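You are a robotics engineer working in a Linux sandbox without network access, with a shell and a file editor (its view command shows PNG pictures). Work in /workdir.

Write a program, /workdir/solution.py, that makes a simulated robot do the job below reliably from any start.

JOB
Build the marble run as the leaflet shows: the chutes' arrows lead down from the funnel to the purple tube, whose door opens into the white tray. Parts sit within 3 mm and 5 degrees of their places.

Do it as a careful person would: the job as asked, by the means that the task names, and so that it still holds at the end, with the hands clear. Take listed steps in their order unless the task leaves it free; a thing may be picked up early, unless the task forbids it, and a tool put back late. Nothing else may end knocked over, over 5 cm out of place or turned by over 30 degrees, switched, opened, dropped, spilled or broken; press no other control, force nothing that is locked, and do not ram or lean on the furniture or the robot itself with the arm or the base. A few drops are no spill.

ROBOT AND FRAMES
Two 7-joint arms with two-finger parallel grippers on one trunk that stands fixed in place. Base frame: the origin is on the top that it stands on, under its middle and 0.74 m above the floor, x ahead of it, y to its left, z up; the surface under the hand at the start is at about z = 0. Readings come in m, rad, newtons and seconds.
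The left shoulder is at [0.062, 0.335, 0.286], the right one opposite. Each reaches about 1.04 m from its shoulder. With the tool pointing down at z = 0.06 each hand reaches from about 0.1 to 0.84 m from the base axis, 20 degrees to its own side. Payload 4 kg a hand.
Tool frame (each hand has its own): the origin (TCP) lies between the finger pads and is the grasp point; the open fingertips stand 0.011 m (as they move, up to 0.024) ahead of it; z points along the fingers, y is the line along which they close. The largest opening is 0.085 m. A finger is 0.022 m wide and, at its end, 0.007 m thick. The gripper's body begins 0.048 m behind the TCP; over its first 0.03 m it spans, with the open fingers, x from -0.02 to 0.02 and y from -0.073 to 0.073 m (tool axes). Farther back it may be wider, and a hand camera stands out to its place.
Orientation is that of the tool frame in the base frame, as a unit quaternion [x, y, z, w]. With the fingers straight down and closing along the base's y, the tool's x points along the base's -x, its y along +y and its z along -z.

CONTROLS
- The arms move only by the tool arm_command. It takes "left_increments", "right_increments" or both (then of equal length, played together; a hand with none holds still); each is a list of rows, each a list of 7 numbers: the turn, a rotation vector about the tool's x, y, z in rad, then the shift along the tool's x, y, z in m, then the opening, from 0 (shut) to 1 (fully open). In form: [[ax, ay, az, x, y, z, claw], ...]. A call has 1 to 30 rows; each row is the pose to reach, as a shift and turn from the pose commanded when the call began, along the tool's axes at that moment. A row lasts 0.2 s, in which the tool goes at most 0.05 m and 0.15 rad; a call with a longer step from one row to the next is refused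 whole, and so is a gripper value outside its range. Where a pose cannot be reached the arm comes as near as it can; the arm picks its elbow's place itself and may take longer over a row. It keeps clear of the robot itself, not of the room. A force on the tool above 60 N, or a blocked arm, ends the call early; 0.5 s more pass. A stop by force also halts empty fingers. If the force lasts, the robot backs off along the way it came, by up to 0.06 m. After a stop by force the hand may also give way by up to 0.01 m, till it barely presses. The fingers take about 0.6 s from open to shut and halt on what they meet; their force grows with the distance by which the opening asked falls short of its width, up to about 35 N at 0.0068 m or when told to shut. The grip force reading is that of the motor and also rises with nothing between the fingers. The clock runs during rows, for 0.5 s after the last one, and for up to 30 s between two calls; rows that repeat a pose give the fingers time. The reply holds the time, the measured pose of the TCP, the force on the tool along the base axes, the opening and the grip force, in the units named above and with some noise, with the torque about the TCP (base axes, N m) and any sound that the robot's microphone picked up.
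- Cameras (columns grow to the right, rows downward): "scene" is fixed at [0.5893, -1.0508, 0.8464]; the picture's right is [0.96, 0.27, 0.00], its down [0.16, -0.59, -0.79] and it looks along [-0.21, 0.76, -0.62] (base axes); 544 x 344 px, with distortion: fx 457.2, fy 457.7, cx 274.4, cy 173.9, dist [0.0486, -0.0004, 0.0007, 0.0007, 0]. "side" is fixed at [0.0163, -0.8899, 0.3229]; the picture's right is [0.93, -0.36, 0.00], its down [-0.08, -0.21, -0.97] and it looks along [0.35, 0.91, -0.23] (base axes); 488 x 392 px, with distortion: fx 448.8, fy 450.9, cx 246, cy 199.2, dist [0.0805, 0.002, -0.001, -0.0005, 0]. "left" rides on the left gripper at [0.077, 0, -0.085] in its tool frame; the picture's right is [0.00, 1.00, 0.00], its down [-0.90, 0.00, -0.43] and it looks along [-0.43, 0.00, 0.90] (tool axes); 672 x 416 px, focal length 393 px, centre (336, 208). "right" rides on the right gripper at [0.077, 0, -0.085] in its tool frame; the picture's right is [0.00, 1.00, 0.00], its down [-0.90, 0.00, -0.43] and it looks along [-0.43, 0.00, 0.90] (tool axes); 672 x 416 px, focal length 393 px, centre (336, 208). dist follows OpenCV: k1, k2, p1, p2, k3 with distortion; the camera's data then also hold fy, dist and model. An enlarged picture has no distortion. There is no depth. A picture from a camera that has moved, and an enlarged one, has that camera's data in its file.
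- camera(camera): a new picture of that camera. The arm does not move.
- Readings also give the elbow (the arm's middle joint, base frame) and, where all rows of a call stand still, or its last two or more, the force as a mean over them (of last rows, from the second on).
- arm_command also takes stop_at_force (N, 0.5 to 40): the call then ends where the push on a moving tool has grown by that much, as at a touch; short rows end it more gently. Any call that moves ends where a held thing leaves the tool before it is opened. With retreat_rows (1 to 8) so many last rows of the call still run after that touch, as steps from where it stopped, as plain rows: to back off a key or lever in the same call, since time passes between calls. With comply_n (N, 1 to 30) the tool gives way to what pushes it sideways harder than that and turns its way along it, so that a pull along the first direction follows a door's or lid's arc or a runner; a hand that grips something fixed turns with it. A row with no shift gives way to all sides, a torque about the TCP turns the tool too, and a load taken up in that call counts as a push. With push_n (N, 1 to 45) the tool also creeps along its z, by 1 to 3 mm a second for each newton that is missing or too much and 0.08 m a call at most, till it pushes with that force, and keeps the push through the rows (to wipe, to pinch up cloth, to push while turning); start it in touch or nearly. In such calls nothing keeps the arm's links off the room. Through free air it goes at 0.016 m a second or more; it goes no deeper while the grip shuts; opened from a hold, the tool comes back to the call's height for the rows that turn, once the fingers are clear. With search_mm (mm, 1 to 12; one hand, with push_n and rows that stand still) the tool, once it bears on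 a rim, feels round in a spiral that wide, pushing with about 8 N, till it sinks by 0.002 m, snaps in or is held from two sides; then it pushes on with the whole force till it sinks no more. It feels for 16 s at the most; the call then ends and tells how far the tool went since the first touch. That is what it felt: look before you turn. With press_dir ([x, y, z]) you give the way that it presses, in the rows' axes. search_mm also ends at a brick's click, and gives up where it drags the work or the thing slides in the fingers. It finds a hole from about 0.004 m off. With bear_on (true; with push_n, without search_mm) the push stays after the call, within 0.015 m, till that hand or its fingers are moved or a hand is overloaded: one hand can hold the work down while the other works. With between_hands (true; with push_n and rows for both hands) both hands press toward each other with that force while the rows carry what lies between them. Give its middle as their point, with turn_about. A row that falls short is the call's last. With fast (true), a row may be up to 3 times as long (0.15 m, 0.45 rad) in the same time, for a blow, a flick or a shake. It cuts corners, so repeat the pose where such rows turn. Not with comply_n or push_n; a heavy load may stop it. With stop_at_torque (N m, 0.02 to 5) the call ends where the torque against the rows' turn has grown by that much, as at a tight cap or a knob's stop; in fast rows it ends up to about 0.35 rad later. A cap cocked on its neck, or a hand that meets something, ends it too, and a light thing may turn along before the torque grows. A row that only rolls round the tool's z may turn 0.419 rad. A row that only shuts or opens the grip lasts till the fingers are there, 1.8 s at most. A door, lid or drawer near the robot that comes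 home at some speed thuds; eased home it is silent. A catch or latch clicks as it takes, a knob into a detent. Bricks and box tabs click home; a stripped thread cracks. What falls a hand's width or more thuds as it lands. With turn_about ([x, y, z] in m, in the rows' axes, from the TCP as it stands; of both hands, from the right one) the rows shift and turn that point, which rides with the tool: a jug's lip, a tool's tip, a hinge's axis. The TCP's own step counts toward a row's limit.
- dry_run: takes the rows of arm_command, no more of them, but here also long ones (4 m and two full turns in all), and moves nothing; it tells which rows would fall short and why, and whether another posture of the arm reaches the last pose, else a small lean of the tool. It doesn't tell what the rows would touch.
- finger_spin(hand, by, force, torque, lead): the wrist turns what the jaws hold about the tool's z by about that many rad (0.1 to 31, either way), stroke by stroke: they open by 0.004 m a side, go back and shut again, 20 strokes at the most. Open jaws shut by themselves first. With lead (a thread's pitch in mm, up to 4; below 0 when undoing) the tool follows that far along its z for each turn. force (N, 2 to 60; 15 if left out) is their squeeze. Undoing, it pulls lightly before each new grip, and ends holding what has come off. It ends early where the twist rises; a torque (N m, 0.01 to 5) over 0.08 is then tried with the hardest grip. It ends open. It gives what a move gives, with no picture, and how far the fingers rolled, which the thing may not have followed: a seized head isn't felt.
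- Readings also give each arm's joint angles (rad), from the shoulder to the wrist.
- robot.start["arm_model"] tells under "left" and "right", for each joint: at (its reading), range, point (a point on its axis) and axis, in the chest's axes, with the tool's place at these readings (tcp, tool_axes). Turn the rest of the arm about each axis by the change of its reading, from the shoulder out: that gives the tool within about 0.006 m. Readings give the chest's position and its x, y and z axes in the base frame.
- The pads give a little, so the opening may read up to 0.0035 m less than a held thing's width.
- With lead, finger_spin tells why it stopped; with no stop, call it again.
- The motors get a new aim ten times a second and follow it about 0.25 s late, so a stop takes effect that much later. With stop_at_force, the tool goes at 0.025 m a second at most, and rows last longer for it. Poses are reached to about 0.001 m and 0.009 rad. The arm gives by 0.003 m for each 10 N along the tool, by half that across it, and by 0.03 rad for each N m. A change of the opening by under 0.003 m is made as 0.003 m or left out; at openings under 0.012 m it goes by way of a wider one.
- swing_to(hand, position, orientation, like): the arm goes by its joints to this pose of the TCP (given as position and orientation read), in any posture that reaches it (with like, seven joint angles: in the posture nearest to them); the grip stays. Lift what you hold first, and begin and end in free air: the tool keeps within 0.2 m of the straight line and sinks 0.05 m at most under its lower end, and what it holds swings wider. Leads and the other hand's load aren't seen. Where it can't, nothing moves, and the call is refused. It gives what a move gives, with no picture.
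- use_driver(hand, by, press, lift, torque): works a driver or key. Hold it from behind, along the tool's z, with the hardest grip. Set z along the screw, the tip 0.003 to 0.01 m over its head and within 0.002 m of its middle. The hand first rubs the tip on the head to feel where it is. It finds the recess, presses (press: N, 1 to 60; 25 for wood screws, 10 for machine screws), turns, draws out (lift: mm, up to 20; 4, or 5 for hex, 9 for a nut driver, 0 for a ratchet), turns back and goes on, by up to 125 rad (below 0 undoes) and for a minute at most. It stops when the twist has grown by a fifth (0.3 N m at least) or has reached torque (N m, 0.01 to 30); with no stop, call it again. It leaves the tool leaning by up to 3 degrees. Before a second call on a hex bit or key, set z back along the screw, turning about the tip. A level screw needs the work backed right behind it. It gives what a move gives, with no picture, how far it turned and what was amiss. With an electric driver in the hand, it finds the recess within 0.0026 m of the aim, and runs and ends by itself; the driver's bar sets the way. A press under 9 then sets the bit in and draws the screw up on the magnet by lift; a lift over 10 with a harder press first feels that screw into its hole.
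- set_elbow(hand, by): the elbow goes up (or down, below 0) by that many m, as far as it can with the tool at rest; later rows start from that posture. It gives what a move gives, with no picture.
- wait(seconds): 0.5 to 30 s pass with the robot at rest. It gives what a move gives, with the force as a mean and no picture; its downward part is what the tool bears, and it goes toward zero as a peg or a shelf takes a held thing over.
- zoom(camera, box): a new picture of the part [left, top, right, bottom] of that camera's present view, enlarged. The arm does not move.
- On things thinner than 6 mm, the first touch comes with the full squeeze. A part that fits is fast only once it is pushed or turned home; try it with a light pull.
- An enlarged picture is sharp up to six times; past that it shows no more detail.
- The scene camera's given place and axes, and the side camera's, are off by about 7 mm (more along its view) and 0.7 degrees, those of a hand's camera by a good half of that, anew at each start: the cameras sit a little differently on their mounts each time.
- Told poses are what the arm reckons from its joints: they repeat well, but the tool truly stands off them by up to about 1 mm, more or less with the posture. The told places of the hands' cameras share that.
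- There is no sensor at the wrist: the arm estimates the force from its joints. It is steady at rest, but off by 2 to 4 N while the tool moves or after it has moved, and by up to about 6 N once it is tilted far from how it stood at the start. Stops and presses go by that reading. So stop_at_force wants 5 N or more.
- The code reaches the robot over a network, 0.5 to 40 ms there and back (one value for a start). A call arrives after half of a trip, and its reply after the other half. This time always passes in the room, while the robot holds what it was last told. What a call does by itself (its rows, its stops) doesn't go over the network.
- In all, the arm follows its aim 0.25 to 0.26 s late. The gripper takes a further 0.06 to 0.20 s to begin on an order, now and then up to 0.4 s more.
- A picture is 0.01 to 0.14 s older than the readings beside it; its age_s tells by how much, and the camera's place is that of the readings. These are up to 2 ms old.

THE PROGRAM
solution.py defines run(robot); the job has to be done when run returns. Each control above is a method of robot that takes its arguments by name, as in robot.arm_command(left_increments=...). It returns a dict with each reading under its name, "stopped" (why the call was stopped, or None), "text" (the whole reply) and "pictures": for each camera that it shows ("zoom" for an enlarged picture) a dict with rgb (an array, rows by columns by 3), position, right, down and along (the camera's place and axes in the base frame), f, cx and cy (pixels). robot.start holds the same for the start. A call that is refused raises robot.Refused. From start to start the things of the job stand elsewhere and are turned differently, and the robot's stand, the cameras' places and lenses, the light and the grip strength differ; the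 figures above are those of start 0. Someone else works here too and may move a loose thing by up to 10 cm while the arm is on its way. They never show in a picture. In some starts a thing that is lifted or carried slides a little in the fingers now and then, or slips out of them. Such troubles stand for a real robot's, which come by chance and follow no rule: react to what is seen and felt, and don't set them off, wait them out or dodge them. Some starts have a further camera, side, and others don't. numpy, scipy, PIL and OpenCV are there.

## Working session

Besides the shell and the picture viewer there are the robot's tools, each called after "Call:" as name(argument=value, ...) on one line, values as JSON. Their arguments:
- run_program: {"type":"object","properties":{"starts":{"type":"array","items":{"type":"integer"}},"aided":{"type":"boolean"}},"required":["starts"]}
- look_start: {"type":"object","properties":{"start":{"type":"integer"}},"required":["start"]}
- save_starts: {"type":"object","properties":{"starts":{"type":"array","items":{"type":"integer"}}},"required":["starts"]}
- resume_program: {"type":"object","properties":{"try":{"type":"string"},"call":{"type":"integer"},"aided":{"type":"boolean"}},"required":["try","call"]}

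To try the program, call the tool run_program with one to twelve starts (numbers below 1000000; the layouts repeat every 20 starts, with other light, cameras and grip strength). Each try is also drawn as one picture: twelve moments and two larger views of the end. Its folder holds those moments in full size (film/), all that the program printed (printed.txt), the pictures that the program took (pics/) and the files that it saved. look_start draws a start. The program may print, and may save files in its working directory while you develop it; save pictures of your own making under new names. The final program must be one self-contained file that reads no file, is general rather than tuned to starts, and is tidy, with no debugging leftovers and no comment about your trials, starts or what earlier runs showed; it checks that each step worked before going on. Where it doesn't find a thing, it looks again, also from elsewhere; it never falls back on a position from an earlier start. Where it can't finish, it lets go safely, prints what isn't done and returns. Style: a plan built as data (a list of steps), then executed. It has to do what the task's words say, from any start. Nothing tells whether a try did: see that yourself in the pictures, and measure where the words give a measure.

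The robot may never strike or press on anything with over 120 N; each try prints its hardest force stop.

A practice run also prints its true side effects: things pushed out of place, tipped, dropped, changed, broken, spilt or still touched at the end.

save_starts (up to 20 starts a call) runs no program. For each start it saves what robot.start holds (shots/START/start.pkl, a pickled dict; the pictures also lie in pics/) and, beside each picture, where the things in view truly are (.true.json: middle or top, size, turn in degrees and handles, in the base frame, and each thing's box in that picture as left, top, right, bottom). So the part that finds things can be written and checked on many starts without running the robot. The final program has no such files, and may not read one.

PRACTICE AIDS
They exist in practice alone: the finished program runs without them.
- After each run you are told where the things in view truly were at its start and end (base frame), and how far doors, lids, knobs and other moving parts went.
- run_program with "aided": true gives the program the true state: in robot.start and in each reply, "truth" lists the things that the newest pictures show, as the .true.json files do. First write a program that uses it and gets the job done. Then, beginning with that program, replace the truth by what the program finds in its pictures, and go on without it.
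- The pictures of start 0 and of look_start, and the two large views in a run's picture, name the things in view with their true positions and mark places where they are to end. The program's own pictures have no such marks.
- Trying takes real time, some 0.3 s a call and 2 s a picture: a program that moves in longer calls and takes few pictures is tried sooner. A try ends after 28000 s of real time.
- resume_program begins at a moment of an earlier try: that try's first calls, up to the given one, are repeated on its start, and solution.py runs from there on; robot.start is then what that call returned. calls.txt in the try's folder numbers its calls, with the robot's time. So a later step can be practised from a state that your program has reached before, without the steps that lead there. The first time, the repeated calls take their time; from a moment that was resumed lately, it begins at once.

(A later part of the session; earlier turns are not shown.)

Call:
run_program(starts=[17,103,104,107,108,112,114,116])

```text
start 17: the program ran to its end; ended at 858 s after 556 calls; force stops 0; side effects: none; picture: runs/019_start17/film.png
truly, at the start (base frame, m): marble run base middle [0.358, 0.13, 0.015], turned -90.0 degrees; purple exit tube middle [0.447, -0.003, 0.022], turned -134.0 degrees; yellow tube middle [0.236, -0.02, 0.022], turned 42.0 degrees; yellow tube middle [0.116, -0.036, 0.022], turned 110.0 degrees; yellow tube middle [0.359, -0.137, 0.022], turned 3.0 degrees; yellow tube middle [0.131, 0.115, 0.022], turned 16.0 degrees; yellow tube middle [0.36, -0.019, 0.022], turned 116.0 degrees; green chute middle [0.393, 0.307, 0.022], turned -96.0 degrees; blue chute middle [0.192, 0.301, 0.022], turned -89.0 degrees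; orange chute middle [0.496, 0.342, 0.022], turned 96.0 degrees; red chute middle [0.285, 0.348, 0.022], turned 76.0 degrees; teal funnel middle [0.278, -0.178, 0.019], turned 70.0 degrees; pink turret roof middle [0.384, -0.081, 0.019], turned 75.0 degrees; pink turret roof middle [0.509, -0.011, 0.019], turned -12.0 degrees; blue marble middle [0.608, -0.13, 0.017], turned 90.0 degrees; green marble middle [0.608, -0.16, 0.017], turned 90.0 degrees
truly, at the end (base frame, m): marble run base middle [0.358, 0.13, 0.015], turned -90.0 degrees; purple exit tube middle [0.333, 0.13, 0.04], turned -180.0 degrees; yellow tube middle [0.428, 0.074, 0.076], turned 71.0 degrees; yellow tube middle [0.428, 0.184, 0.148], turned 169.0 degrees; yellow tube middle [0.428, 0.075, 0.04], turned 22.0 degrees; yellow tube middle [0.333, 0.13, 0.112], turned 2.0 degrees; yellow tube middle [0.428, 0.184, 0.04], turned 146.0 degrees; green chute middle [0.381, 0.157, 0.076], turned -150.0 degrees; blue chute middle [0.428, 0.129, 0.112], turned 90.0 degrees; orange chute middle [0.38, 0.102, 0.148], turned -30.0 degrees; red chute middle [0.38, 0.157, 0.184], turned -150.0 degrees; teal funnel middle [0.278, -0.178, 0.019], turned 70.0 degrees; pink turret roof middle [0.427, 0.074, 0.181], turned 90.0 degrees; pink turret roof middle [0.332, 0.13, 0.217], turned 56.0 degrees; venus ball middle [0.423, -0.387, 0.038], turned 110.0 degrees; jupiter ball middle [0.421, -0.325, 0.052], turned -170.0 degrees
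Trying again, as the purple tube is no longer where it was.
Trying again, as the purple tube left the fingers over its seat.
Trying again, as the pink roof did not come up with the hand.
Trying again, as the pink roof left the fingers over its seat.
Trying again, as no pink roof is to be seen.
Trying again, as no pink roof is to be seen.
Trying again, as no pink roof is to be seen.
Trying again, as no pink roof is to be seen.
Trying again, as no pink roof is to be seen.
Giving up, as no pink roof is to be seen.
Not done: the pink roof on level 6, over the tray socket.
Not done: the teal funnel on level 6, over the left socket.

start 103: the program ran to its end; ended at 618 s after 381 calls; force stops 0; side effects: none; picture: runs/019_start103/film.png
truly, at the start (base frame, m): marble run base middle [0.403, 0.073, 0.015], turned -85.0 degrees; purple exit tube middle [0.414, -0.21, 0.022], turned 9.0 degrees; yellow tube middle [0.53, -0.104, 0.022], turned 79.0 degrees; yellow tube middle [0.252, -0.185, 0.022], turned -93.0 degrees; yellow tube middle [0.393, -0.271, 0.022], turned -94.0 degrees; yellow tube middle [0.311, -0.188, 0.022], turned -13.0 degrees; yellow tube middle [0.304, -0.104, 0.022], turned -158.0 degrees; green chute middle [0.402, 0.35, 0.022], turned 80.0 degrees; blue chute middle [0.182, 0.104, 0.022], turned -86.0 degrees; orange chute middle [0.498, 0.301, 0.022], turned 102.0 degrees; red chute middle [0.201, 0.286, 0.022], turned -96.0 degrees; teal funnel middle [0.126, -0.219, 0.019], turned -4.0 degrees; pink turret roof middle [0.383, -0.114, 0.019], turned 88.0 degrees; pink turret roof middle [0.542, -0.274, 0.019], turned -95.0 degrees; jupiter ball middle [0.421, -0.375, 0.052], turned -170.0 degrees; marble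 run leaflet middle [0.674, 0.12, 0.133], turned -87.0 degrees
truly, at the end (base frame, m): marble run base middle [0.403, 0.073, 0.015], turned -85.0 degrees; purple exit tube middle [0.378, 0.071, 0.04], turned -175.0 degrees; yellow tube middle [0.477, 0.024, 0.04], turned 84.0 degrees; yellow tube middle [0.477, 0.023, 0.076], turned -58.0 degrees; yellow tube middle [0.378, 0.071, 0.112], turned -44.0 degrees; yellow tube middle [0.469, 0.133, 0.148], turned 22.0 degrees; yellow tube middle [0.469, 0.133, 0.04], turned -123.0 degrees; green chute middle [0.424, 0.102, 0.076], turned -146.0 degrees; blue chute middle [0.473, 0.078, 0.112], turned 94.0 degrees; orange chute middle [0.427, 0.047, 0.148], turned -26.0 degrees; red chute middle [0.424, 0.102, 0.184], turned -146.0 degrees; teal funnel middle [0.469, 0.132, 0.217], turned 45.0 degrees; pink turret roof middle [0.477, 0.023, 0.181], turned 107.0 degrees; pink turret roof middle [0.378, 0.071, 0.217], turned -46.0 degrees; jupiter ball middle [0.421, -0.375, 0.052], turned -170.0 degrees; venus ball middle [0.423, -0.437, 0.038], turned 110.0 degrees
The marble run is built.

start 104: the program ran to its end; ended at 718 s after 419 calls; force stops 0; side effects: none; picture: runs/019_start104/film.png
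truly, at the start (base frame, m): marble run base middle [0.258, -0.02, 0.015], turned -90.0 degrees; purple exit tube middle [0.112, 0.018, 0.022], turned 175.0 degrees; yellow tube middle [0.11, 0.088, 0.022], turned 145.0 degrees; yellow tube middle [0.175, -0.251, 0.022], turned -89.0 degrees; yellow tube middle [0.236, -0.365, 0.022], turned -10.0 degrees; yellow tube middle [0.089, -0.055, 0.022], turned 143.0 degrees; yellow tube middle [0.242, -0.212, 0.022], turned 119.0 degrees; green chute middle [0.294, 0.215, 0.022], turned -94.0 degrees; blue chute middle [0.049, 0.159, 0.022], turned -177.0 degrees; orange chute middle [0.389, 0.226, 0.022], turned -82.0 degrees; red chute middle [0.216, 0.198, 0.022], turned 84.0 degrees; teal funnel middle [0.39, -0.385, 0.019], turned -40.0 degrees; pink turret roof middle [0.069, -0.164, 0.019], turned 40.0 degrees; pink turret roof middle [0.402, 0.062, 0.019], turned -79.0 degrees; marble run leaflet middle [0.554, -0.004, 0.133], turned -85.0 degrees; jupiter ball middle [0.321, -0.475, 0.052], turned -170.0 degrees
truly, at the end (base frame, m): marble run base middle [0.259, -0.02, 0.015], turned -90.0 degrees; purple exit tube middle [0.234, -0.02, 0.04], turned -180.0 degrees; yellow tube middle [0.33, -0.075, 0.04], turned 100.0 degrees; yellow tube middle [0.33, -0.075, 0.076], turned -59.0 degrees; yellow tube middle [0.33, 0.035, 0.148], turned -25.0 degrees; yellow tube middle [0.234, -0.02, 0.112], turned 158.0 degrees; yellow tube middle [0.329, 0.035, 0.04], turned 134.0 degrees; green chute middle [0.281, 0.007, 0.076], turned -150.0 degrees; blue chute middle [0.329, -0.02, 0.112], turned 90.0 degrees; orange chute middle [0.282, -0.047, 0.148], turned -30.0 degrees; red chute middle [0.282, 0.008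, 0.184], turned -150.0 degrees; teal funnel middle [0.33, 0.035, 0.217], turned 25.0 degrees; pink turret roof middle [0.329, -0.075, 0.181], turned 69.0 degrees; pink turret roof middle [0.235, -0.019, 0.217], turned -63.0 degrees; jupiter ball middle [0.321, -0.475, 0.052], turned -170.0 degrees; venus ball middle [0.323, -0.537, 0.038], turned 110.0 degrees
Trying again, as the blue chute is no longer where it was.
The marble run is built.

start 107: the program ran to its end; ended at 647 s after 398 calls; force stops 0; side effects: none; picture: runs/019_start107/film.png
truly, at the start (base frame, m): marble run base middle [0.387, -0.016, 0.015], turned -90.0 degrees; purple exit tube middle [0.278, -0.235, 0.022], turned 92.0 degrees; yellow tube middle [0.166, -0.222, 0.022], turned 168.0 degrees; yellow tube middle [0.489, -0.394, 0.022], turned 75.0 degrees; yellow tube middle [0.194, -0.047, 0.022], turned 160.0 degrees; yellow tube middle [0.2, -0.376, 0.022], turned 109.0 degrees; yellow tube middle [0.291, -0.152, 0.022], turned -145.0 degrees; green chute middle [0.139, 0.125, 0.022], turned 97.0 degrees; blue chute middle [0.215, 0.208, 0.022], turned -94.0 degrees; orange chute middle [0.405, 0.186, 0.022], turned 105.0 degrees; red chute middle [0.312, 0.229, 0.022], turned 108.0 degrees; teal funnel middle [0.347, -0.269, 0.019], turned 4.0 degrees; pink turret roof middle [0.379, -0.409, 0.019], turned 168.0 degrees; pink turret roof middle [0.465, -0.27, 0.019], turned -66.0 degrees; jupiter ball middle [0.421, -0.475, 0.052], turned -170.0 degrees; marble run leaflet middle [0.643, 0.087, 0.133], turned -97.0 degrees
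truly, at the end (base frame, m): marble run base middle [0.387, -0.016, 0.015], turned -90.0 degrees; purple exit tube middle [0.362, -0.016, 0.04], turned -180.0 degrees; yellow tube middle [0.457, -0.071, 0.076], turned -162.0 degrees; yellow tube middle [0.361, -0.016, 0.112], turned 135.0 degrees; yellow tube middle [0.457, 0.039, 0.04], turned -124.0 degrees; yellow tube middle [0.456, 0.039, 0.148], turned -145.0 degrees; yellow tube middle [0.457, -0.071, 0.04], turned -130.0 degrees; green chute middle [0.409, 0.012, 0.076], turned -150.0 degrees; blue chute middle [0.456, -0.016, 0.112], turned 90.0 degrees; orange chute middle [0.409, -0.044, 0.148], turned -30.0 degrees; red chute middle [0.408, 0.011, 0.184], turned -150.0 degrees; teal funnel middle [0.456, 0.039, 0.217], turned 34.0 degrees; pink turret roof middle [0.36, -0.016, 0.217], turned -147.0 degrees; pink turret roof middle [0.456, -0.071, 0.181], turned -35.0 degrees; jupiter ball middle [0.421, -0.475, 0.052], turned -170.0 degrees; venus ball middle [0.423, -0.537, 0.038], turned 110.0 degrees
Trying again, as the yellow tube is no longer where it was.
The marble run is built.

start 108: the program ran to its end; ended at 621 s after 383 calls; force stops 0; side effects: none; picture: runs/019_start108/film.png
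truly, at the start (base frame, m): marble run base middle [0.313, 0.025, 0.015], turned 178.0 degrees; purple exit tube middle [0.299, -0.177, 0.022], turned -73.0 degrees; yellow tube middle [0.225, -0.24, 0.022], turned 125.0 degrees; yellow tube middle [0.089, -0.006, 0.022], turned -107.0 degrees; yellow tube middle [0.391, -0.163, 0.022], turned 109.0 degrees; yellow tube middle [0.133, -0.106, 0.022], turned 76.0 degrees; yellow tube middle [0.448, -0.076, 0.022], turned -153.0 degrees; green chute middle [0.408, 0.346, 0.022], turned -82.0 degrees; blue chute middle [0.21, 0.299, 0.022], turned -139.0 degrees; orange chute middle [0.479, 0.139, 0.022], turned -93.0 degrees; red chute middle [0.34, 0.308, 0.022], turned 92.0 degrees; teal funnel middle [0.493, -0.284, 0.019], turned 27.0 degrees; pink turret roof middle [0.522, -0.02, 0.019], turned -25.0 degrees; pink turret roof middle [0.133, -0.236, 0.019], turned -1.0 degrees; jupiter ball middle [0.421, -0.375, 0.052], turned -170.0 degrees; blue marble middle [0.608, -0.18, 0.017], turned 90.0 degrees
truly, at the end (base frame, m): marble run base middle [0.313, 0.025, 0.015], turned 178.0 degrees; purple exit tube middle [0.314, 0.05, 0.04], turned 89.0 degrees; yellow tube middle [0.256, -0.043, 0.076], turned 138.0 degrees; yellow tube middle [0.366, -0.047, 0.148], turned -78.0 degrees; yellow tube middle [0.256, -0.043, 0.04], turned 107.0 degrees; yellow tube middle [0.314, 0.05, 0.112], turned 104.0 degrees; yellow tube middle [0.366, -0.047, 0.04], turned -169.0 degrees; green chute middle [0.34, 0.001, 0.076], turned 118.0 degrees; blue chute middle [0.311, -0.045, 0.112], turned -2.0 degrees; orange chute middle [0.285, 0.003, 0.148], turned -122.0 degrees; red chute middle [0.34, 0.002, 0.184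], turned 118.0 degrees; teal funnel middle [0.365, -0.047, 0.217], turned 69.0 degrees; pink turret roof middle [0.256, -0.043, 0.181], turned -28.0 degrees; pink turret roof middle [0.315, 0.05, 0.217], turned 12.0 degrees; jupiter ball middle [0.421, -0.375, 0.052], turned -170.0 degrees; venus ball middle [0.423, -0.437, 0.038], turned 110.0 degrees
The marble run is built.

start 112: the program ran to its end; ended at 596 s after 372 calls; force stops 0; side effects: none; picture: runs/019_start112/film.png
truly, at the start (base frame, m): marble run base middle [0.317, 0.036, 0.015], turned -88.0 degrees; purple exit tube middle [0.169, -0.101, 0.022], turned 146.0 degrees; yellow tube middle [0.243, -0.108, 0.022], turned -87.0 degrees; yellow tube middle [0.44, -0.27, 0.022], turned -91.0 degrees; yellow tube middle [0.214, -0.243, 0.022], turned 12.0 degrees; yellow tube middle [0.398, -0.2, 0.022], turned 71.0 degrees; yellow tube middle [0.103, -0.205, 0.022], turned 72.0 degrees; green chute middle [0.35, 0.26, 0.022], turned -92.0 degrees; blue chute middle [0.099, 0.195, 0.022], turned 95.0 degrees; orange chute middle [0.408, 0.286, 0.022], turned 88.0 degrees; red chute middle [0.212, 0.235, 0.022], turned 100.0 degrees; teal funnel middle [0.3, -0.211, 0.019], turned 39.0 degrees; pink turret roof middle [0.324, -0.307, 0.019], turned 175.0 degrees; pink turret roof middle [0.37, -0.095, 0.019], turned -89.0 degrees; jupiter ball middle [0.371, -0.425, 0.052], turned -170.0 degrees; marble run leaflet middle [0.557, 0.052, 0.133], turned -89.0 degrees
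truly, at the end (base frame, m): marble run base middle [0.317, 0.036, 0.015], turned -88.0 degrees; purple exit tube middle [0.292, 0.035, 0.04], turned -178.0 degrees; yellow tube middle [0.386, 0.093, 0.04], turned -84.0 degrees; yellow tube middle [0.293, 0.035, 0.112], turned -45.0 degrees; yellow tube middle [0.39, -0.017, 0.076], turned 44.0 degrees; yellow tube middle [0.39, -0.016, 0.04], turned 88.0 degrees; yellow tube middle [0.386, 0.093, 0.148], turned 119.0 degrees; green chute middle [0.339, 0.064, 0.076], turned -148.0 degrees; blue chute middle [0.388, 0.038, 0.112], turned 92.0 degrees; orange chute middle [0.341, 0.009, 0.148], turned -28.0 degrees; red chute middle [0.34, 0.065, 0.184], turned -148.0 degrees; teal funnel middle [0.386, 0.094, 0.217], turned 71.0 degrees; pink turret roof middle [0.293, 0.036, 0.217], turned -138.0 degrees; pink turret roof middle [0.39, -0.017, 0.181], turned -87.0 degrees; jupiter ball middle [0.371, -0.425, 0.052], turned -170.0 degrees; venus ball middle [0.373, -0.487, 0.038], turned 110.0 degrees
The marble run is built.

start 114: the program ran to its end; ended at 651 s after 400 calls; force stops 0; side effects: none; picture: runs/019_start114/film.png
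truly, at the start (base frame, m): marble run base middle [0.335, -0.027, 0.015], turned 172.0 degrees; purple exit tube middle [0.192, -0.198, 0.022], turned -99.0 degrees; yellow tube middle [0.474, -0.1, 0.022], turned 59.0 degrees; yellow tube middle [0.195, 0.138, 0.022], turned 166.0 degrees; yellow tube middle [0.475, -0.264, 0.022], turned 56.0 degrees; yellow tube middle [0.39, -0.261, 0.022], turned -152.0 degrees; yellow tube middle [0.181, -0.338, 0.022], turned -144.0 degrees; green chute middle [0.392, 0.216, 0.022], turned -89.0 degrees; blue chute middle [0.211, 0.346, 0.022], turned 57.0 degrees; orange chute middle [0.459, 0.256, 0.022], turned 81.0 degrees; red chute middle [0.312, 0.262, 0.022], turned 91.0 degrees; teal funnel middle [0.106, -0.203, 0.019], turned -113.0 degrees; pink turret roof middle [0.32, -0.207, 0.019], turned -43.0 degrees; pink turret roof middle [0.542, -0.287, 0.019], turned -151.0 degrees; marble run leaflet middle [0.624, 0.079, 0.133], turned -92.0 degrees; jupiter ball middle [0.421, -0.425, 0.052], turned -170.0 degrees
truly, at the end (base frame, m): marble run base middle [0.335, -0.027, 0.015], turned 172.0 degrees; purple exit tube middle [0.339, -0.002, 0.04], turned 83.0 degrees; yellow tube middle [0.38, -0.104, 0.04], turned 51.0 degrees; yellow tube middle [0.339, -0.003, 0.112], turned 144.0 degrees; yellow tube middle [0.271, -0.089, 0.076], turned 93.0 degrees; yellow tube middle [0.271, -0.089, 0.04], turned -160.0 degrees; yellow tube middle [0.38, -0.105, 0.148], turned -107.0 degrees; green chute middle [0.36, -0.054, 0.076], turned 112.0 degrees; blue chute middle [0.326, -0.097, 0.112], turned -8.0 degrees; orange chute middle [0.305, -0.046, 0.148], turned -128.0 degrees; red chute middle [0.36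, -0.054, 0.184], turned 112.0 degrees; teal funnel middle [0.38, -0.106, 0.217], turned -91.0 degrees; pink turret roof middle [0.271, -0.089, 0.181], turned -37.0 degrees; pink turret roof middle [0.339, -0.003, 0.217], turned -114.0 degrees; jupiter ball middle [0.421, -0.425, 0.052], turned -170.0 degrees; venus ball middle [0.423, -0.487, 0.038], turned 110.0 degrees
The marble run is built.

start 116: the program ran to its end; ended at 642 s after 383 calls; force stops 0; side effects: none; picture: runs/019_start116/film.png
truly, at the start (base frame, m): marble run base middle [0.328, 0.192, 0.015], turned -81.0 degrees; purple exit tube middle [0.133, 0.151, 0.022], turned 91.0 degrees; yellow tube middle [0.501, 0.196, 0.022], turned -35.0 degrees; yellow tube middle [0.263, -0.202, 0.022], turned -131.0 degrees; yellow tube middle [0.215, -0.131, 0.022], turned -157.0 degrees; yellow tube middle [0.223, 0.001, 0.022], turned -23.0 degrees; yellow tube middle [0.529, -0.156, 0.022], turned -93.0 degrees; green chute middle [0.441, 0.48, 0.022], turned -66.0 degrees; blue chute middle [0.154, 0.48, 0.022], turned 162.0 degrees; orange chute middle [0.35, 0.03, 0.022], turned -164.0 degrees; red chute middle [0.329, 0.408, 0.022], turned 84.0 degrees; teal funnel middle [0.134, -0.122, 0.019], turned 90.0 degrees; pink turret roof middle [0.315, -0.065, 0.019], turned -45.0 degrees; pink turret roof middle [0.449, -0.05, 0.019], turned 46.0 degrees; marble run leaflet middle [0.657, 0.184, 0.133], turned -93.0 degrees; jupiter ball middle [0.421, -0.275, 0.052], turned -170.0 degrees
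truly, at the end (base frame, m): marble run base middle [0.328, 0.192, 0.015], turned -81.0 degrees; purple exit tube middle [0.303, 0.188, 0.04], turned -171.0 degrees; yellow tube middle [0.389, 0.257, 0.04], turned -27.0 degrees; yellow tube middle [0.304, 0.189, 0.112], turned -92.0 degrees; yellow tube middle [0.406, 0.149, 0.04], turned -119.0 degrees; yellow tube middle [0.406, 0.149, 0.076], turned 29.0 degrees; yellow tube middle [0.39, 0.258, 0.148], turned -70.0 degrees; green chute middle [0.346, 0.223, 0.076], turned -141.0 degrees; blue chute middle [0.398, 0.203, 0.112], turned 99.0 degrees; orange chute middle [0.355, 0.169, 0.148], turned -21.0 degrees; red chute middle [0.347, 0.224, 0.184], turned -141.0 degrees; teal funnel middle [0.39, 0.258, 0.217], turned 159.0 degrees; pink turret roof middle [0.304, 0.189, 0.217], turned -22.0 degrees; pink turret roof middle [0.406, 0.149, 0.181], turned 69.0 degrees; sun ball middle [0.35, -0.721, 0.063], turned 30.0 degrees; saturn ball middle [0.423, -0.723, 0.048], turned 150.0 degrees
Trying again, as the yellow tube is no longer where it was.
The marble run is built.
```

```bash
cd /workdir && wc -l src/* && cat mk.sh && cat src/a_geometry.py src/b_shapes.py
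```

```text
  131 src/a_geometry.py
  149 src/b_shapes.py
  264 src/c_vision.py
  158 src/d_arm.py
  186 src/e_find.py
  278 src/f_bench.py
  164 src/g_plan.py
  348 src/h_build.py
   63 src/z_dev.py
 1741 total
#!/bin/sh
cd /workdir; if [ "$1" = final ]; then cat src/[a-y]_*.py > solution.py; else cat src/[a-z]_*.py > solution.py; fi; python3 -m py_compile solution.py; wc -l solution.py
"""Builds the marble run of the leaflet with two arms and their hand cameras.

The leaflet's steps are the list PLAN. The program surveys the table, calibrates the hand
cameras on the base's sockets, and then does each step in a loop of look, act and check.
Poses are 4 x 4 matrices in the base frame. A part's origin is the middle of its spigot's foot,
its z points up and its x along its arrow or out of its door.
"""
import contextlib
import copy
import functools
import itertools
from collections import Counter, namedtuple

import cv2
import numpy as np
from scipy import ndimage
from scipy.optimize import least_squares
from scipy.spatial.transform import Rotation, Slerp

# ---------------------------------------------------------------------------- the plan

# A chute spans two columns and its arrow runs from the first to the second. Left and right
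# are as in the leaflet, where the tray is in front.
Step = namedtuple("Step", "kind level columns")
PLAN = [
    Step("purple tube", 0, ("tray",)),
    Step("yellow tube", 0, ("left",)),
    Step("yellow tube", 0, ("right",)),
    Step("green chute", 1, ("left", "tray")),
    Step("yellow tube", 1, ("right",)),
    Step("blue chute", 2, ("right", "left")),
    Step("yellow tube", 2, ("tray",)),
    Step("orange chute", 3, ("tray", "right")),
    Step("yellow tube", 3, ("left",)),
    Step("pink roof", 4, ("right",)),
    Step("red chute", 4, ("left", "tray")),
    Step("pink roof", 5, ("tray",)),
    Step("teal funnel", 5, ("left",)),
]

MM = 0.001
SOCKETS = {"tray": (0.0, -0.025), "left": (-0.055, 0.0703), "right": (0.055, 0.0703)}
PLATE_HALF = (0.085, 0.105)
PLATE_TOP = 0.014
SOCKET_TOP = 0.026
SPIGOT = 0.008
LEVEL = 0.036
SPAN = 0.11

# ---------------------------------------------------------------------------- geometry

X, Y, Z = np.eye(3)


def turn(axis, angle):
    return Rotation.from_rotvec(np.asarray(axis, float) * angle).as_matrix()


def pose(rotation=np.eye(3), place=(0, 0, 0)):
    result = np.eye(4)
    result[:3, :3], result[:3, 3] = rotation, place
    return result


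def inverse(frame):
    return np.linalg.inv(frame)


def apply(frame, points):
    return np.asarray(points, float) @ frame[:3, :3].T + frame[:3, 3]


def shifted(frame, by):
    return pose(place=by) @ frame


def about(point, rotation):
    return pose(rotation, point - rotation @ point)


def rotation_vector(frame):
    return Rotation.from_matrix(frame[:3, :3]).as_rotvec()


def heading(vector):
    return np.arctan2(vector[1], vector[0])


def wrap(angle):
    return (angle + np.pi) % (2 * np.pi) - np.pi


def length(vectors):
    return np.linalg.norm(vectors, axis=-1)


def unit(vectors):
    return vectors / np.maximum(length(vectors), 1e-12)[..., None]


def angle_between(a, b):
    return float(np.arccos(np.clip(unit(a) @ unit(b), -1, 1)))


def circle(radius, z, count):
    angles = np.linspace(0, 2 * np.pi, count, endpoint=False)
    return np.stack([radius * np.cos(angles), radius * np.sin(angles), np.full(count, z)], 1)


def grid(*axes):
    return np.stack(np.meshgrid(*axes, indexing="ij"), -1)


def box_distance(points, low, high):
    beyond = np.maximum(np.asarray(low) - points, points - np.asarray(high))
    return length(np.maximum(beyond, 0)) + np.minimum(beyond.max(-1), 0)


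def box_crossing(points, eye, low, high):
    """At which shares of the way from each point to the eye the box begins and ends."""
    rays = eye - points
    ends = np.stack([low - points, high - points]) / np.where(np.abs(rays) < 1e-9, 1e-9, rays)
    return np.maximum(ends.min(0).max(-1), MM / length(rays)), np.minimum(ends.max(0).min(-1), 1)


def segment_distance(points, start, end):
    along = np.subtract(end, start)
    share = np.clip((points - start) @ along / (along @ along), 0, 1)
    return length(points - start - share[..., None] * along)


# ---------------------------------------------------------------------------- the parts' shapes

class Shape:
    """Turned bodies on upright axes, less doors, plus boxes. Profiles are (z, radius); all is given in mm."""

    def __init__(self, outer, inner, rims, axes=((0, 0),), lines=(), boxes=(), doors=()):
        self.outer, self.inner, self.rims = (np.array(v, float) * MM for v in (outer, inner, rims))
        self.axes = np.array([(x, y, 0) for x, y in axes], float) * MM
        self.lines, self.boxes, self.doors = (np.reshape(v, (-1, 2, 3)) * MM for v in (lines, boxes, doors))
        self.height, self.radius = self.outer.max(0)
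        self.middle = Z * self.height / 2
        hull = np.vstack([circle(r, z, 24) for z, r in self.outer])
        pieces = [hull[hull[:, 2] < SPIGOT], hull[hull[:, 2] >= SPIGOT]]
        self.pieces = [piece + axis for piece in pieces if len(piece) for axis in self.axes]
        self.pieces += [grid(*box.T).reshape(-1, 3) for box in self.boxes]
        self.corners = np.vstack(self.pieces)
        self.reach = length(self.corners - self.middle).max()

    def solid(self, points, grow=-0.3 * MM):
        z = points[..., 2]
        level = (z > self.outer[0, 0] - grow) & (z < self.height + grow)
        outer = np.interp(z, *self.outer.T) + grow
        inner = np.interp(z, *self.inner.T) - grow
        result = np.zeros(z.shape, bool)
        for axis in self.axes:
            radius = np.hypot(points[..., 0] - axis[0], points[..., 1] - axis[1])
            result |= level & (radius < outer) & (radius > inner)
        for low, high in self.doors:
            result &= ~((points > low + grow) & (points < high - grow)).all(-1)
        for low, high in self.boxes:
            result |= ((points > low - grow) & (points < high + grow)).all(-1)
        return result

    def distance(self, points):
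        """Distance from the shape with its turned bodies taken as full cylinders."""
        result = [box_distance(points, *box) for box in self.boxes]
        for axis in self.axes:
            flat = np.stack([length((points - axis)[..., :2]), points[..., 2]], -1)
            result.append(box_distance(flat, (-1, 0), (self.radius, self.height)))
        return np.min(result, 0)

    def edges(self, eye):
        """Points and tangents of the creases and of the outline as seen from the eye."""
        points, tangents, lines = [], [], list(self.lines)
        for axis in self.axes:
            for z, radius in self.rims:
                ring = circle(radius, z, max(8, int(radius / 0.25 / MM)))
                points.append(ring + axis)
                tangents.append(unit(np.cross(Z, ring)))
            away = eye - axis
            for (z0, r0), (z1, r1) in zip(self.outer, self.outer[1:]):
                if z1 - z0 < 6 * MM:
                    continue
                cosine = (r0 + (r1 - r0) / (z1 - z0) * (away[2] - z0)) / (length(away[:2]) + 1e-9)
                for side in (-1, 1) if abs(cosine) < 1 else ():
                    out = turn(Z, heading(away) + side * np.arccos(cosine)) @ X
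                    lines.append((axis + out * r0 + Z * z0, axis + out * r1 + Z * z1))
        for start, end in lines:
            count = int(np.clip(length(end - start) / 1.5 / MM, 10, 30))
            points.append(np.linspace(start, end, count + 2)[1:-1])
            tangents.append(np.tile(unit(end - start), (count, 1)))
        return np.vstack(points), np.vstack(tangents)


FOOT = [(0, 13.7), (1, 14.7), (7.99, 14.7), (8, 18)]
BARREL = dict(outer=FOOT + [(43.5, 18), (44, 17.5)],
              inner=[(0, 11), (8, 11), (12, 15.1), (43.2, 15.1), (44, 15.9)],
              rims=[(43.6, 17.9), (43.2, 15.1), (8, 18), (0.8, 14.6), (0, 11)])
TUBE = Shape(**BARREL)
EXIT = Shape(outer=BARREL["outer"], inner=[(14.9, -1), (15, 15.1)] + BARREL["inner"][-2:], rims=BARREL["rims"][:-1],
             lines=[[(x, y, 15), (x, y, 36)] for x in (10.9, 14.6) for y in (-10.5, 10.5)],
             doors=[[(0, -10.5, 15), (19, 10.5, 36)]])
SLOPE = -0.067
ARROW = [(-28.3, -2.6), (3.9, -2.6), (3.9, -8.2), (28.3, 0), (3.9, 8.2), (3.9, 2.6), (-28.3, 2.6), (-28.3, -2.6)]
CHUTE = Shape(**BARREL, axes=[(-55, 0), (55, 0)],
              lines=[[(x, y, z + SLOPE * x) for x in (-40, 40)] for y in (-13, 13) for z in (12.5, 29.5)]
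              + [[(x, y, 14.2 + SLOPE * x) for x, y in ends] for ends in zip(ARROW, ARROW[1:])],
              boxes=[[(-40, -13, 10.5), (40, 13, 12)], [(-67, -12, 14), (-43, 12, 17)],
                     [(-42, -13, 14), (42, -10, 27)], [(-42, 10, 14), (42, 13, 27)]],
              doors=[[(-55, -10.5, 12), (55, 10.5, 33)]])
RIM = Shape(outer=[(35, 18)] + BARREL["outer"][-2:], inner=BARREL["inner"], rims=BARREL["rims"][:2])
ROOF = Shape(outer=FOOT + [(19, 18), (37.3, 1.5), (38, 0.2)], inner=[(0, -1), (38, -1)],
             rims=[(19, 18), (8, 18), (0.8, 14.6)])
FUNNEL = Shape(outer=FOOT + [(12, 18), (26, 28.5), (38, 28.5)],
               inner=[(0, 11), (10, 11), (28, 26), (38, 26)],
               rims=[(38, 28.5), (38, 26), (26, 28.5), (8, 18), (0.8, 14.6), (0, 11)])
COLLAR = dict(outer=[(14, 19), (26, 19)], inner=[(14, 15), (25.2, 15), (26, 15.6)], rims=[(26, 19), (25.8, 15.2)])
SOCKET = Shape(**COLLAR)
BASE = Shape(**COLLAR, axes=np.array(list(SOCKETS.values())) / MM,
             lines=[[(x, -96, 30), (x, -34, 30)] for x in (-40, -36, 36, 40)]
             + [[(-36, y, 30), (36, y, 30)] for y in (-100, -96)]
             + [[(x, 0, 14), (x, y, 14)] for x in (-85, 85) for y in (-90, 90)]
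             + [[(0, y, 14), (x, y, 14)] for x in (-70, 70) for y in (-105, 105)],
             boxes=[[(-85, -105, 0), (85, 105, 14)], [(-40, -100, 14), (40, -96, 30)],
                    [(-40, -100, 14), (-36, -30, 30)], [(36, -100, 14), (40, -30, 30)],
                    [(-40, -34, 14), (-20, -30, 30)], [(20, -34, 14), (40, -30, 30)]])
SHAPES = {"tube": TUBE, "chute": CHUTE, "roof": ROOF, "funnel": FUNNEL,
          "rim": RIM, "socket": SOCKET, "base": BASE}


class Body:
    """A thing of the kit, where it is believed to be."""

    def __init__(self, kind, frame):
        self.kind, self.pose = kind, frame
        self.colour, self.form = kind.split()
        self.shape = EXIT if kind == "purple tube" else SHAPES[self.form]

    @property
    def middle(self):
        return apply(self.pose, self.shape.middle)

    @property
    def lean(self):
        return angle_between(self.pose[:3, 2], Z)

    @property
    def fallen(self):
        return self.lean > 0.5

    @property
    def round(self):
        return self.shape not in (CHUTE, EXIT)

    def spun(self, angle):
        return Body(self.kind, self.pose @ pose(turn(Z, angle)))

    def moved(self, change):
        return Body(self.kind, change @ self.pose)

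    def apart(self, other):
        """How far this pose of the thing is from the other, at the corner that differs most."""
        return length(apply(self.pose - other.pose, self.shape.corners)).max()

    def distance(self, points):
        return self.shape.distance(apply(inverse(self.pose), points))

    def hides(self, points, eye, grow=-0.3 * MM):
        back = inverse(self.pose)
        points, eye = apply(back, points), apply(back, eye)
        corners = self.shape.corners
        enter, leave = box_crossing(points, eye, corners.min(0) - grow, corners.max(0) + grow)
        crossing = np.flatnonzero(enter < leave)
        shares = np.linspace(enter[crossing], leave[crossing], 70)[..., None]
        result = np.zeros(len(points), bool)
        result[crossing] = self.shape.solid(points[crossing] + shares * (eye - points[crossing]), grow).any(0)
        return result
```

```bash
cd /workdir && cat src/h_build.py
```

```text
# ---------------------------------------------------------------------------- building

ATTEMPTS = 8
SEATED = 0.0025
DOOR_TURNS = np.linspace(-0.28, 0.28, 9)
DOOR_TOLERANCE = np.radians(3)


class Displaced(Trouble):
    """The base or the tower is not as it was."""


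def crossing(eyes, points):
    """The point nearest to the rays from the eyes through the points, and how far it is from them."""
    across = [np.eye(3) - np.outer(ray, ray) for ray in unit(np.subtract(points, eyes))]
    point = np.linalg.solve(sum(across), sum(a @ eye for a, eye in zip(across, eyes)))
    return point, length(across[0] @ (point - eyes[0]))


def top_of(body):
    return apply(body.pose, Z * body.shape.rims[0, 0])


class Builder(Planner):
    @property
    def holder(self):
        return next((arm for arm in self.arms if arm.load), None)

    def choose(self, kind, goals):
        """Which part of the kind to go for, with which arm and from which side. Fallen ones come first."""
        sightings = self.sightings[kind]
        strays = [body for body, *_ in sightings if body.fallen or ground_under(body.middle, self.base)[2]]
        bodies = [body.spun(spin) for body, _, turned, _ in sightings
                  for spin in ([0] if turned else YAWS[::12 if body.form == "chute" else 4])]
        grasp = None if strays else self.best_grasp(bodies, goals)
        if grasp:
            return grasp.body, grasp.arm, heading(grasp.tool[:, 0])
        body = (strays or bodies)[0]
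        arm = min(self.arms, key=lambda arm: abs(length((body.middle - arm.shoulder)[:2]) - 0.42))
        return body, arm, heading(body.middle - arm.shoulder)

    def inspect(self, body, arm, yaw):
        """Looks closely, from side after side, until the part's pose is plain. Gives None if it isn't there."""
        for aside in (0, 2.1, -2.1, -1.05, 1.05, 3.1):
            arm, view = self.lookout(arm, body.middle, yaw + aside)
            arm.claw = (HOLDS[body.form][0] + PLAY) / WIDEST
            self.travel(arm, view)
            self.forget(body)
            found = [sighting for sighting in self.absorb(arm.look())
                     if sighting.body.kind == body.kind and length(sighting.body.middle - body.middle) < 0.025]
            if not found:
                break
            body, mark, turned, _ = found[0]
            if mark > 0.65 and (turned or body.fallen):
                return body
        return None

    def fetch(self, step):
        """Picks up a part for the step, by way of the table where it has to be turned or passed on."""
        for _ in range(8):
            self.account_for(step.kind)
            goals = self.goal_poses(step)
            body = self.inspect(*self.choose(step.kind, goals))
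            if body:
                grasp = self.route(body, goals)
                if grasp is None:
                    raise Trouble(f"no hand can take the {step.kind} where it is")
                self.take(self.aimed(grasp))
                if grasp.final:
                    return grasp.arm
                self.put_down(grasp.arm, grasp.goals)
        raise Trouble(f"no {step.kind} was seen well enough to take it")

    def approach(self, grasp):
        grasp.arm.claw = (grasp.width + PLAY) / WIDEST
        self.travel(grasp.arm, shifted(grasp.tool, Z * 0.05))

    def aimed(self, grasp):
        """Goes right over the part, and gives the grasp corrected by a last look."""
        self.approach(grasp)
        body, shot = grasp.body, grasp.arm.look()
        spin = [Z * 0.05] if body.form == "chute" or np.sin(body.lean) > 0.4 else []
        seen, support = fit(shot, body, freedom([X * 0.006, Y * 0.006], spin), self.built)
        self.forget(body)
        if support < 0.45 or gone(shot, seen):
            raise Trouble(f"the {body.kind} is no longer where it was")
        return grasp._replace(tool=seen.pose @ inverse(body.pose) @ grasp.tool, body=seen)

    def take(self, grasp):
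        _, arm, tool, width, body, *_ = grasp
        if arm.move(shifted(tool, Z * 0.042), tool, speed=0.025, stop_at_force=8):
            raise Trouble(f"the hand met something on its way down to the {body.kind}")
        arm.grip(width - 0.009)
        arm.load, arm.load_width = body.moved(inverse(arm.pose)), width
        if not arm.holding:
            raise Trouble(f"the fingers did not close on the {body.kind} as they should")
        if arm.move(shifted(tool, Z * 0.06), speed=0.08) or not arm.holding:
            raise Trouble(f"the {body.kind} did not come up with the hand")

    def regard_load(self, arm, shot=None):
        """Measures how the part sits in the fingers now."""
        shot = shot or arm.look(apply(arm.pose @ arm.load.pose, arm.load.shape.corners * 1.3 - Z * 0.006))
        held = arm.load.moved(shot.tool)
        across, axis = shot.tool[:3, 1], held.pose[:3, 2]
        ahead = np.cross(across, axis)
        spin = [axis * {CHUTE: 0.006, EXIT: 0.05}[held.shape]] if not held.round else []

        def sliding(by, tipping):
            return freedom([ahead * (0.0025 + by), across * 0.002, axis * by], [across * tipping] + spin)

        unslid = best_of(fit(shot, held.spun(yaw), sliding(0.0007, 0.006))
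                         for yaw in (DOOR_TURNS if held.shape is EXIT else [0]))
        lower = [unslid.body.moved(pose(place=-Z * drop)) for drop in np.arange(0, 0.016, 0.003)]
        lower.append(fit(shot, lower[2], sliding(0.012, 0.35)).body)
        slid = [fit(shot, body, sliding(0.002, 0.07)) for body in lower]
        found = best_of([unslid] + [Fit(body, support - 0.04 - 0.4 * angle_between(body.pose[:3, 2], axis))
                                    for body, support in slid if body.apart(unslid.body) > 0.001])
        if found.support < 0.42:
            raise Trouble(f"the {held.kind} is not to be seen in the fingers")
        arm.load = found.body.moved(inverse(shot.tool))

    def release(self, arm):
        arm.grip(min(WIDEST, arm.width + PLAY))
        arm.load = None
        arm.move(shifted(arm.pose, Z * HOVER), speed=0.08)

    def put_down(self, arm, goals=None):
        """Sets the held part on the table, at one of the goals if it can, else wherever there is room."""
        held = arm.load.moved(arm.pose)
        goal = None if goals is None else self.best_goal(arm, goals)
        for roll in (0, np.pi / 2, np.pi):
            if goal is None:
                goal = self.best_goal(arm, self.free_poses(held, roll))
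        if goal is None:
            raise Trouble(f"there is no room to put the {held.kind} down")
        self.travel(arm, shifted(goal @ inverse(arm.load.pose), Z * 0.055))
        with contextlib.suppress(Trouble):
            self.regard_load(arm)
        tool = goal @ inverse(arm.load.pose)
        if not arm.move(shifted(tool, Z * 0.045), shifted(tool, Z * 0.006), speed=0.025, stop_at_force=8):
            arm.move(shifted(tool, -Z * 0.002), speed=0.008, stop_at_force=5)
        self.release(arm)
        self.sightings[held.kind].insert(0, Sighting(Body(held.kind, goal), 0.75, not held.fallen, 1.0))

    def locate(self, arm, tool, marks):
        """Looks from two sides over the tool pose. Gives how far each mark's top is from its place; or None."""
        eyes, tops = [], []
        for view in sorted(hovers(tool), key=lambda view: length((view - arm.pose)[:3, 3])):
            if not eyes:
                self.travel(arm, view)
            elif arm.move(view, speed=0.12, rest=1):
                raise Trouble("the hand stopped over the tower")
            area = [top_of(mark) + circle(mark.shape.radius + 0.012, 0, 12) for mark in marks]
            shot = arm.look(np.vstack(area + [apply(body.pose, body.shape.corners) for body in arm.carried]))
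            if arm.load:
                self.regard_load(arm, shot)
            fits = [fit(shot, mark, freedom([X * 0.009, Y * 0.009]), arm.carried
                        + [body for body in self.built if body.pose[2, 3] > mark.pose[2, 3] + 0.01]) for mark in marks]
            if min(support for _, support in fits) < 0.5:
                return None
            eyes.append(shot.eye)
            tops.append([top_of(mark) for mark, _ in fits])
        tops, gaps = zip(*(crossing(eyes, points) for points in zip(*tops)))
        return np.subtract(tops, [top_of(mark) for mark in marks]) if max(gaps) < 0.001 else None

    def rims_under(self, step):
        for column in step.columns:
            below = [self.goal(old) for old in self.done if old.level == step.level - 1 and column in old.columns]
            kind, level = (f"{below[0].colour} rim", below[0].pose[2, 3]) if below else ("wooden socket", 0)
            yield Body(kind, self.base.pose @ pose(place=(*SOCKETS[column], level)))

    def measure_seat(self, arm, step, goal):
        """Gives the goal pose as the rims under it really stand, and moves the base's pose along."""
        rims = list(self.rims_under(step))
        offsets = self.locate(arm, goal @ inverse(arm.load.pose), rims)
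        if offsets is None or np.abs(offsets[:, 2]).max() > 0.0035:
            raise Displaced(f"the seat of the {step.kind} is not where it was")
        twist = np.cross(goal[:3, 0], offsets[-1] - offsets[0])[2] / SPAN
        change = shifted(about(goal[:3, 3], turn(Z, twist)), offsets.mean(0) * (1, 1, 0))
        self.base = self.base.moved(change)
        return shifted(change @ goal, Z * offsets[:, 2].mean())

    def home(self, arm, seat):
        """Whether the held part is down in its seat, also if it has slid in the fingers since the last look."""
        if not arm.holding:
            raise Trouble(f"the {arm.load.kind} left the fingers over its seat")
        if (arm.carried[0].pose - seat)[2, 3] >= SEATED:
            self.regard_load(arm)
        return (arm.carried[0].pose - seat)[2, 3] < SEATED

    def insert(self, arm, seat):
        """Lowers the part into its seat. Where it catches on the rim, pushes, and then feels round for the seat."""
        tool = seat @ inverse(arm.load.pose)
        if not arm.move(shifted(tool, Z * 0.011), speed=0.02, rest=1):
            arm.move(shifted(tool, Z * 0.009), shifted(tool, -Z * 0.002), speed=0.006, stop_at_force=5)
        for feeling in ({}, {"search_mm": 2}, {"search_mm": 3}, {"search_mm": 5}):
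            if self.home(arm, seat):
                return True
            arm.command([arm.pose] * (2 if feeling else 8), push_n=8, press_dir=(-arm.pose[2, :3]).tolist(), **feeling)
        return self.home(arm, seat)

    def place(self, arm, step):
        goal = self.best_goal(arm, self.goal_poses(step))
        if goal is None:
            self.put_down(arm)
            raise Trouble(f"the {step.kind} can't be set in its place as it is held")
        seat = self.measure_seat(arm, step, goal)
        tool = seat @ inverse(arm.load.pose)
        if arm.move(shifted(tool, Z * HOVER), shifted(tool, Z * 0.026), speed=0.1):
            raise Trouble("the hand stopped over the seat")
        self.regard_load(arm)
        if not self.insert(arm, seat):
            raise Trouble(f"the {step.kind} did not go into its seat")
        self.release(arm)

    def sits(self, step):
        """Whether the step's part is seen in its place, by the nearer hand or else by the other."""
        body = self.goal(step)
        marks = [body] if body.form in ("roof", "funnel") else \
            [Body(f"{body.colour} rim", body.pose @ pose(place=axis)) for axis in body.shape.axes]
        tools, _, costs = grips(body)
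        for arm in sorted(self.arms, key=lambda arm: length(arm.pose[:3, 3] - body.middle)):
            arm.claw = 0.2
            total = costs + self.placing_strain(arm, tools, arm.pose)
            offsets = self.locate(arm, tools[total.argmin()], marks) if np.isfinite(total.min()) else None
            if offsets is not None and np.abs(offsets[:, 2]).max() < 0.003:
                return True
        return False

    def door_askew(self):
        """How far the purple tube's door is seen to be turned away from the tray."""
        tube = next(body for body in self.built if body.shape is EXIT)
        arm, view = self.lookout(min(self.arms, key=self.parked), tube.middle, heading(tube.pose[:, 0]))
        arm.claw = 1.0
        self.travel(arm, view)
        shot = arm.look(tube.middle + circle(0.035, 0, 12))
        others = [self.base] + [body for body in self.built if body.shape is not EXIT]
        ways = freedom([X * 0.004, Y * 0.004, Z * 0.001], [Z * 0.05])
        seen, support = best_of(fit(shot, tube.spun(yaw), ways, others) for yaw in DOOR_TURNS)
        return angle_between(seen.pose[:3, 0], tube.pose[:3, 0]) if support > 0.5 else 0.0

    def take_out(self, step):
        if self.holder:
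            self.put_down(self.holder)
        self.done.remove(step)
        grasp = self.best_grasp([self.goal(step)], self.goal_poses(step))
        if grasp:
            self.approach(grasp)
            self.take(grasp)

    def confirm(self, step):
        """Checks a built part, and takes it out again if it doesn't sit or has turned the door."""
        if not self.sits(step):
            self.take_out(step)
            raise Trouble(f"the {step.kind} did not sit as it should")
        if "tray" in step.columns and step.level < 2 and self.door_askew() > DOOR_TOLERANCE:
            for old in [old for old in self.done if "tray" in old.columns][::-1]:
                self.take_out(old)
            raise Trouble("the door did not face the tray")

    def review(self):
        """Checks the parts that nothing stands on; what is wrong further down shows in them too."""
        for step in list(self.done):
            if not any(other.level > step.level and set(other.columns) & set(step.columns) for other in self.done):
                self.confirm(step)

    def do(self, step):
        if self.holder and self.holder.load.kind != step.kind:
            self.put_down(self.holder)
        self.place(self.holder or self.fetch(step), step)
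        self.done.append(step)
        self.tower_top = max(self.tower_top, SOCKET_TOP + LEVEL * (step.level + 1))
        if len(self.done) < len(PLAN):
            self.confirm(step)
        else:
            self.review()

    def lift_clear(self):
        for arm in self.arms:
            if not arm.holding:
                arm.load = None
            if arm.pose[2, 3] < 0.35 and arm.load:
                arm.move(shifted(arm.pose, Z * 0.03), speed=0.08)
            elif arm.pose[2, 3] < 0.35:
                self.release(arm)

    def recover(self, trouble, count):
        """Gets into a state from which the step can be tried again."""
        self.lift_clear()
        if isinstance(trouble, Displaced) and not self.locate_base([shot for _, shot in self.pictures(SURVEY)]):
            raise Trouble("the base is not to be seen")
        if count % 2 == 0:
            if self.holder:
                self.put_down(self.holder)
            if isinstance(trouble, Displaced):
                self.review()

    def prepare(self):
        for count in itertools.count(1):
            try:
                self.wake()
                return self.get_bearings()
            except Trouble as trouble:
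                if count == 3:
                    raise
                print(f"Looking again, as {trouble}.")

    def build(self):
        counts, pending = Counter(), None
        while len(self.done) < len(PLAN):
            step = next(step for step in PLAN if step not in self.done)
            try:
                trouble, pending = pending, None
                if trouble:
                    self.recover(trouble, counts[step])
                else:
                    self.do(step)
            except Trouble as trouble:
                counts[step] += 1
                if counts[step] == ATTEMPTS:
                    raise
                print(f"Trying again, as {trouble}.")
                pending = trouble

    def stand_back(self):
        """Puts down what is still held, and takes the hands away."""
        with contextlib.suppress(Trouble):
            self.lift_clear()
            if self.holder:
                self.put_down(self.holder)
        for arm in self.arms:
            with contextlib.suppress(Trouble):
                self.fly(arm, self.parking(arm))


def run(robot):
    builder = Builder(robot)
    try:
        builder.prepare()
        builder.build()
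    except Trouble as trouble:
        print(f"Giving up, as {trouble}.")
    builder.stand_back()
    for step in PLAN:
        if step not in builder.done:
            print(f"Not done: the {step.kind} on level {step.level + 1}, over the {' and '.join(step.columns)} socket.")
    if len(builder.done) == len(PLAN):
        print("The marble run is built.")
```

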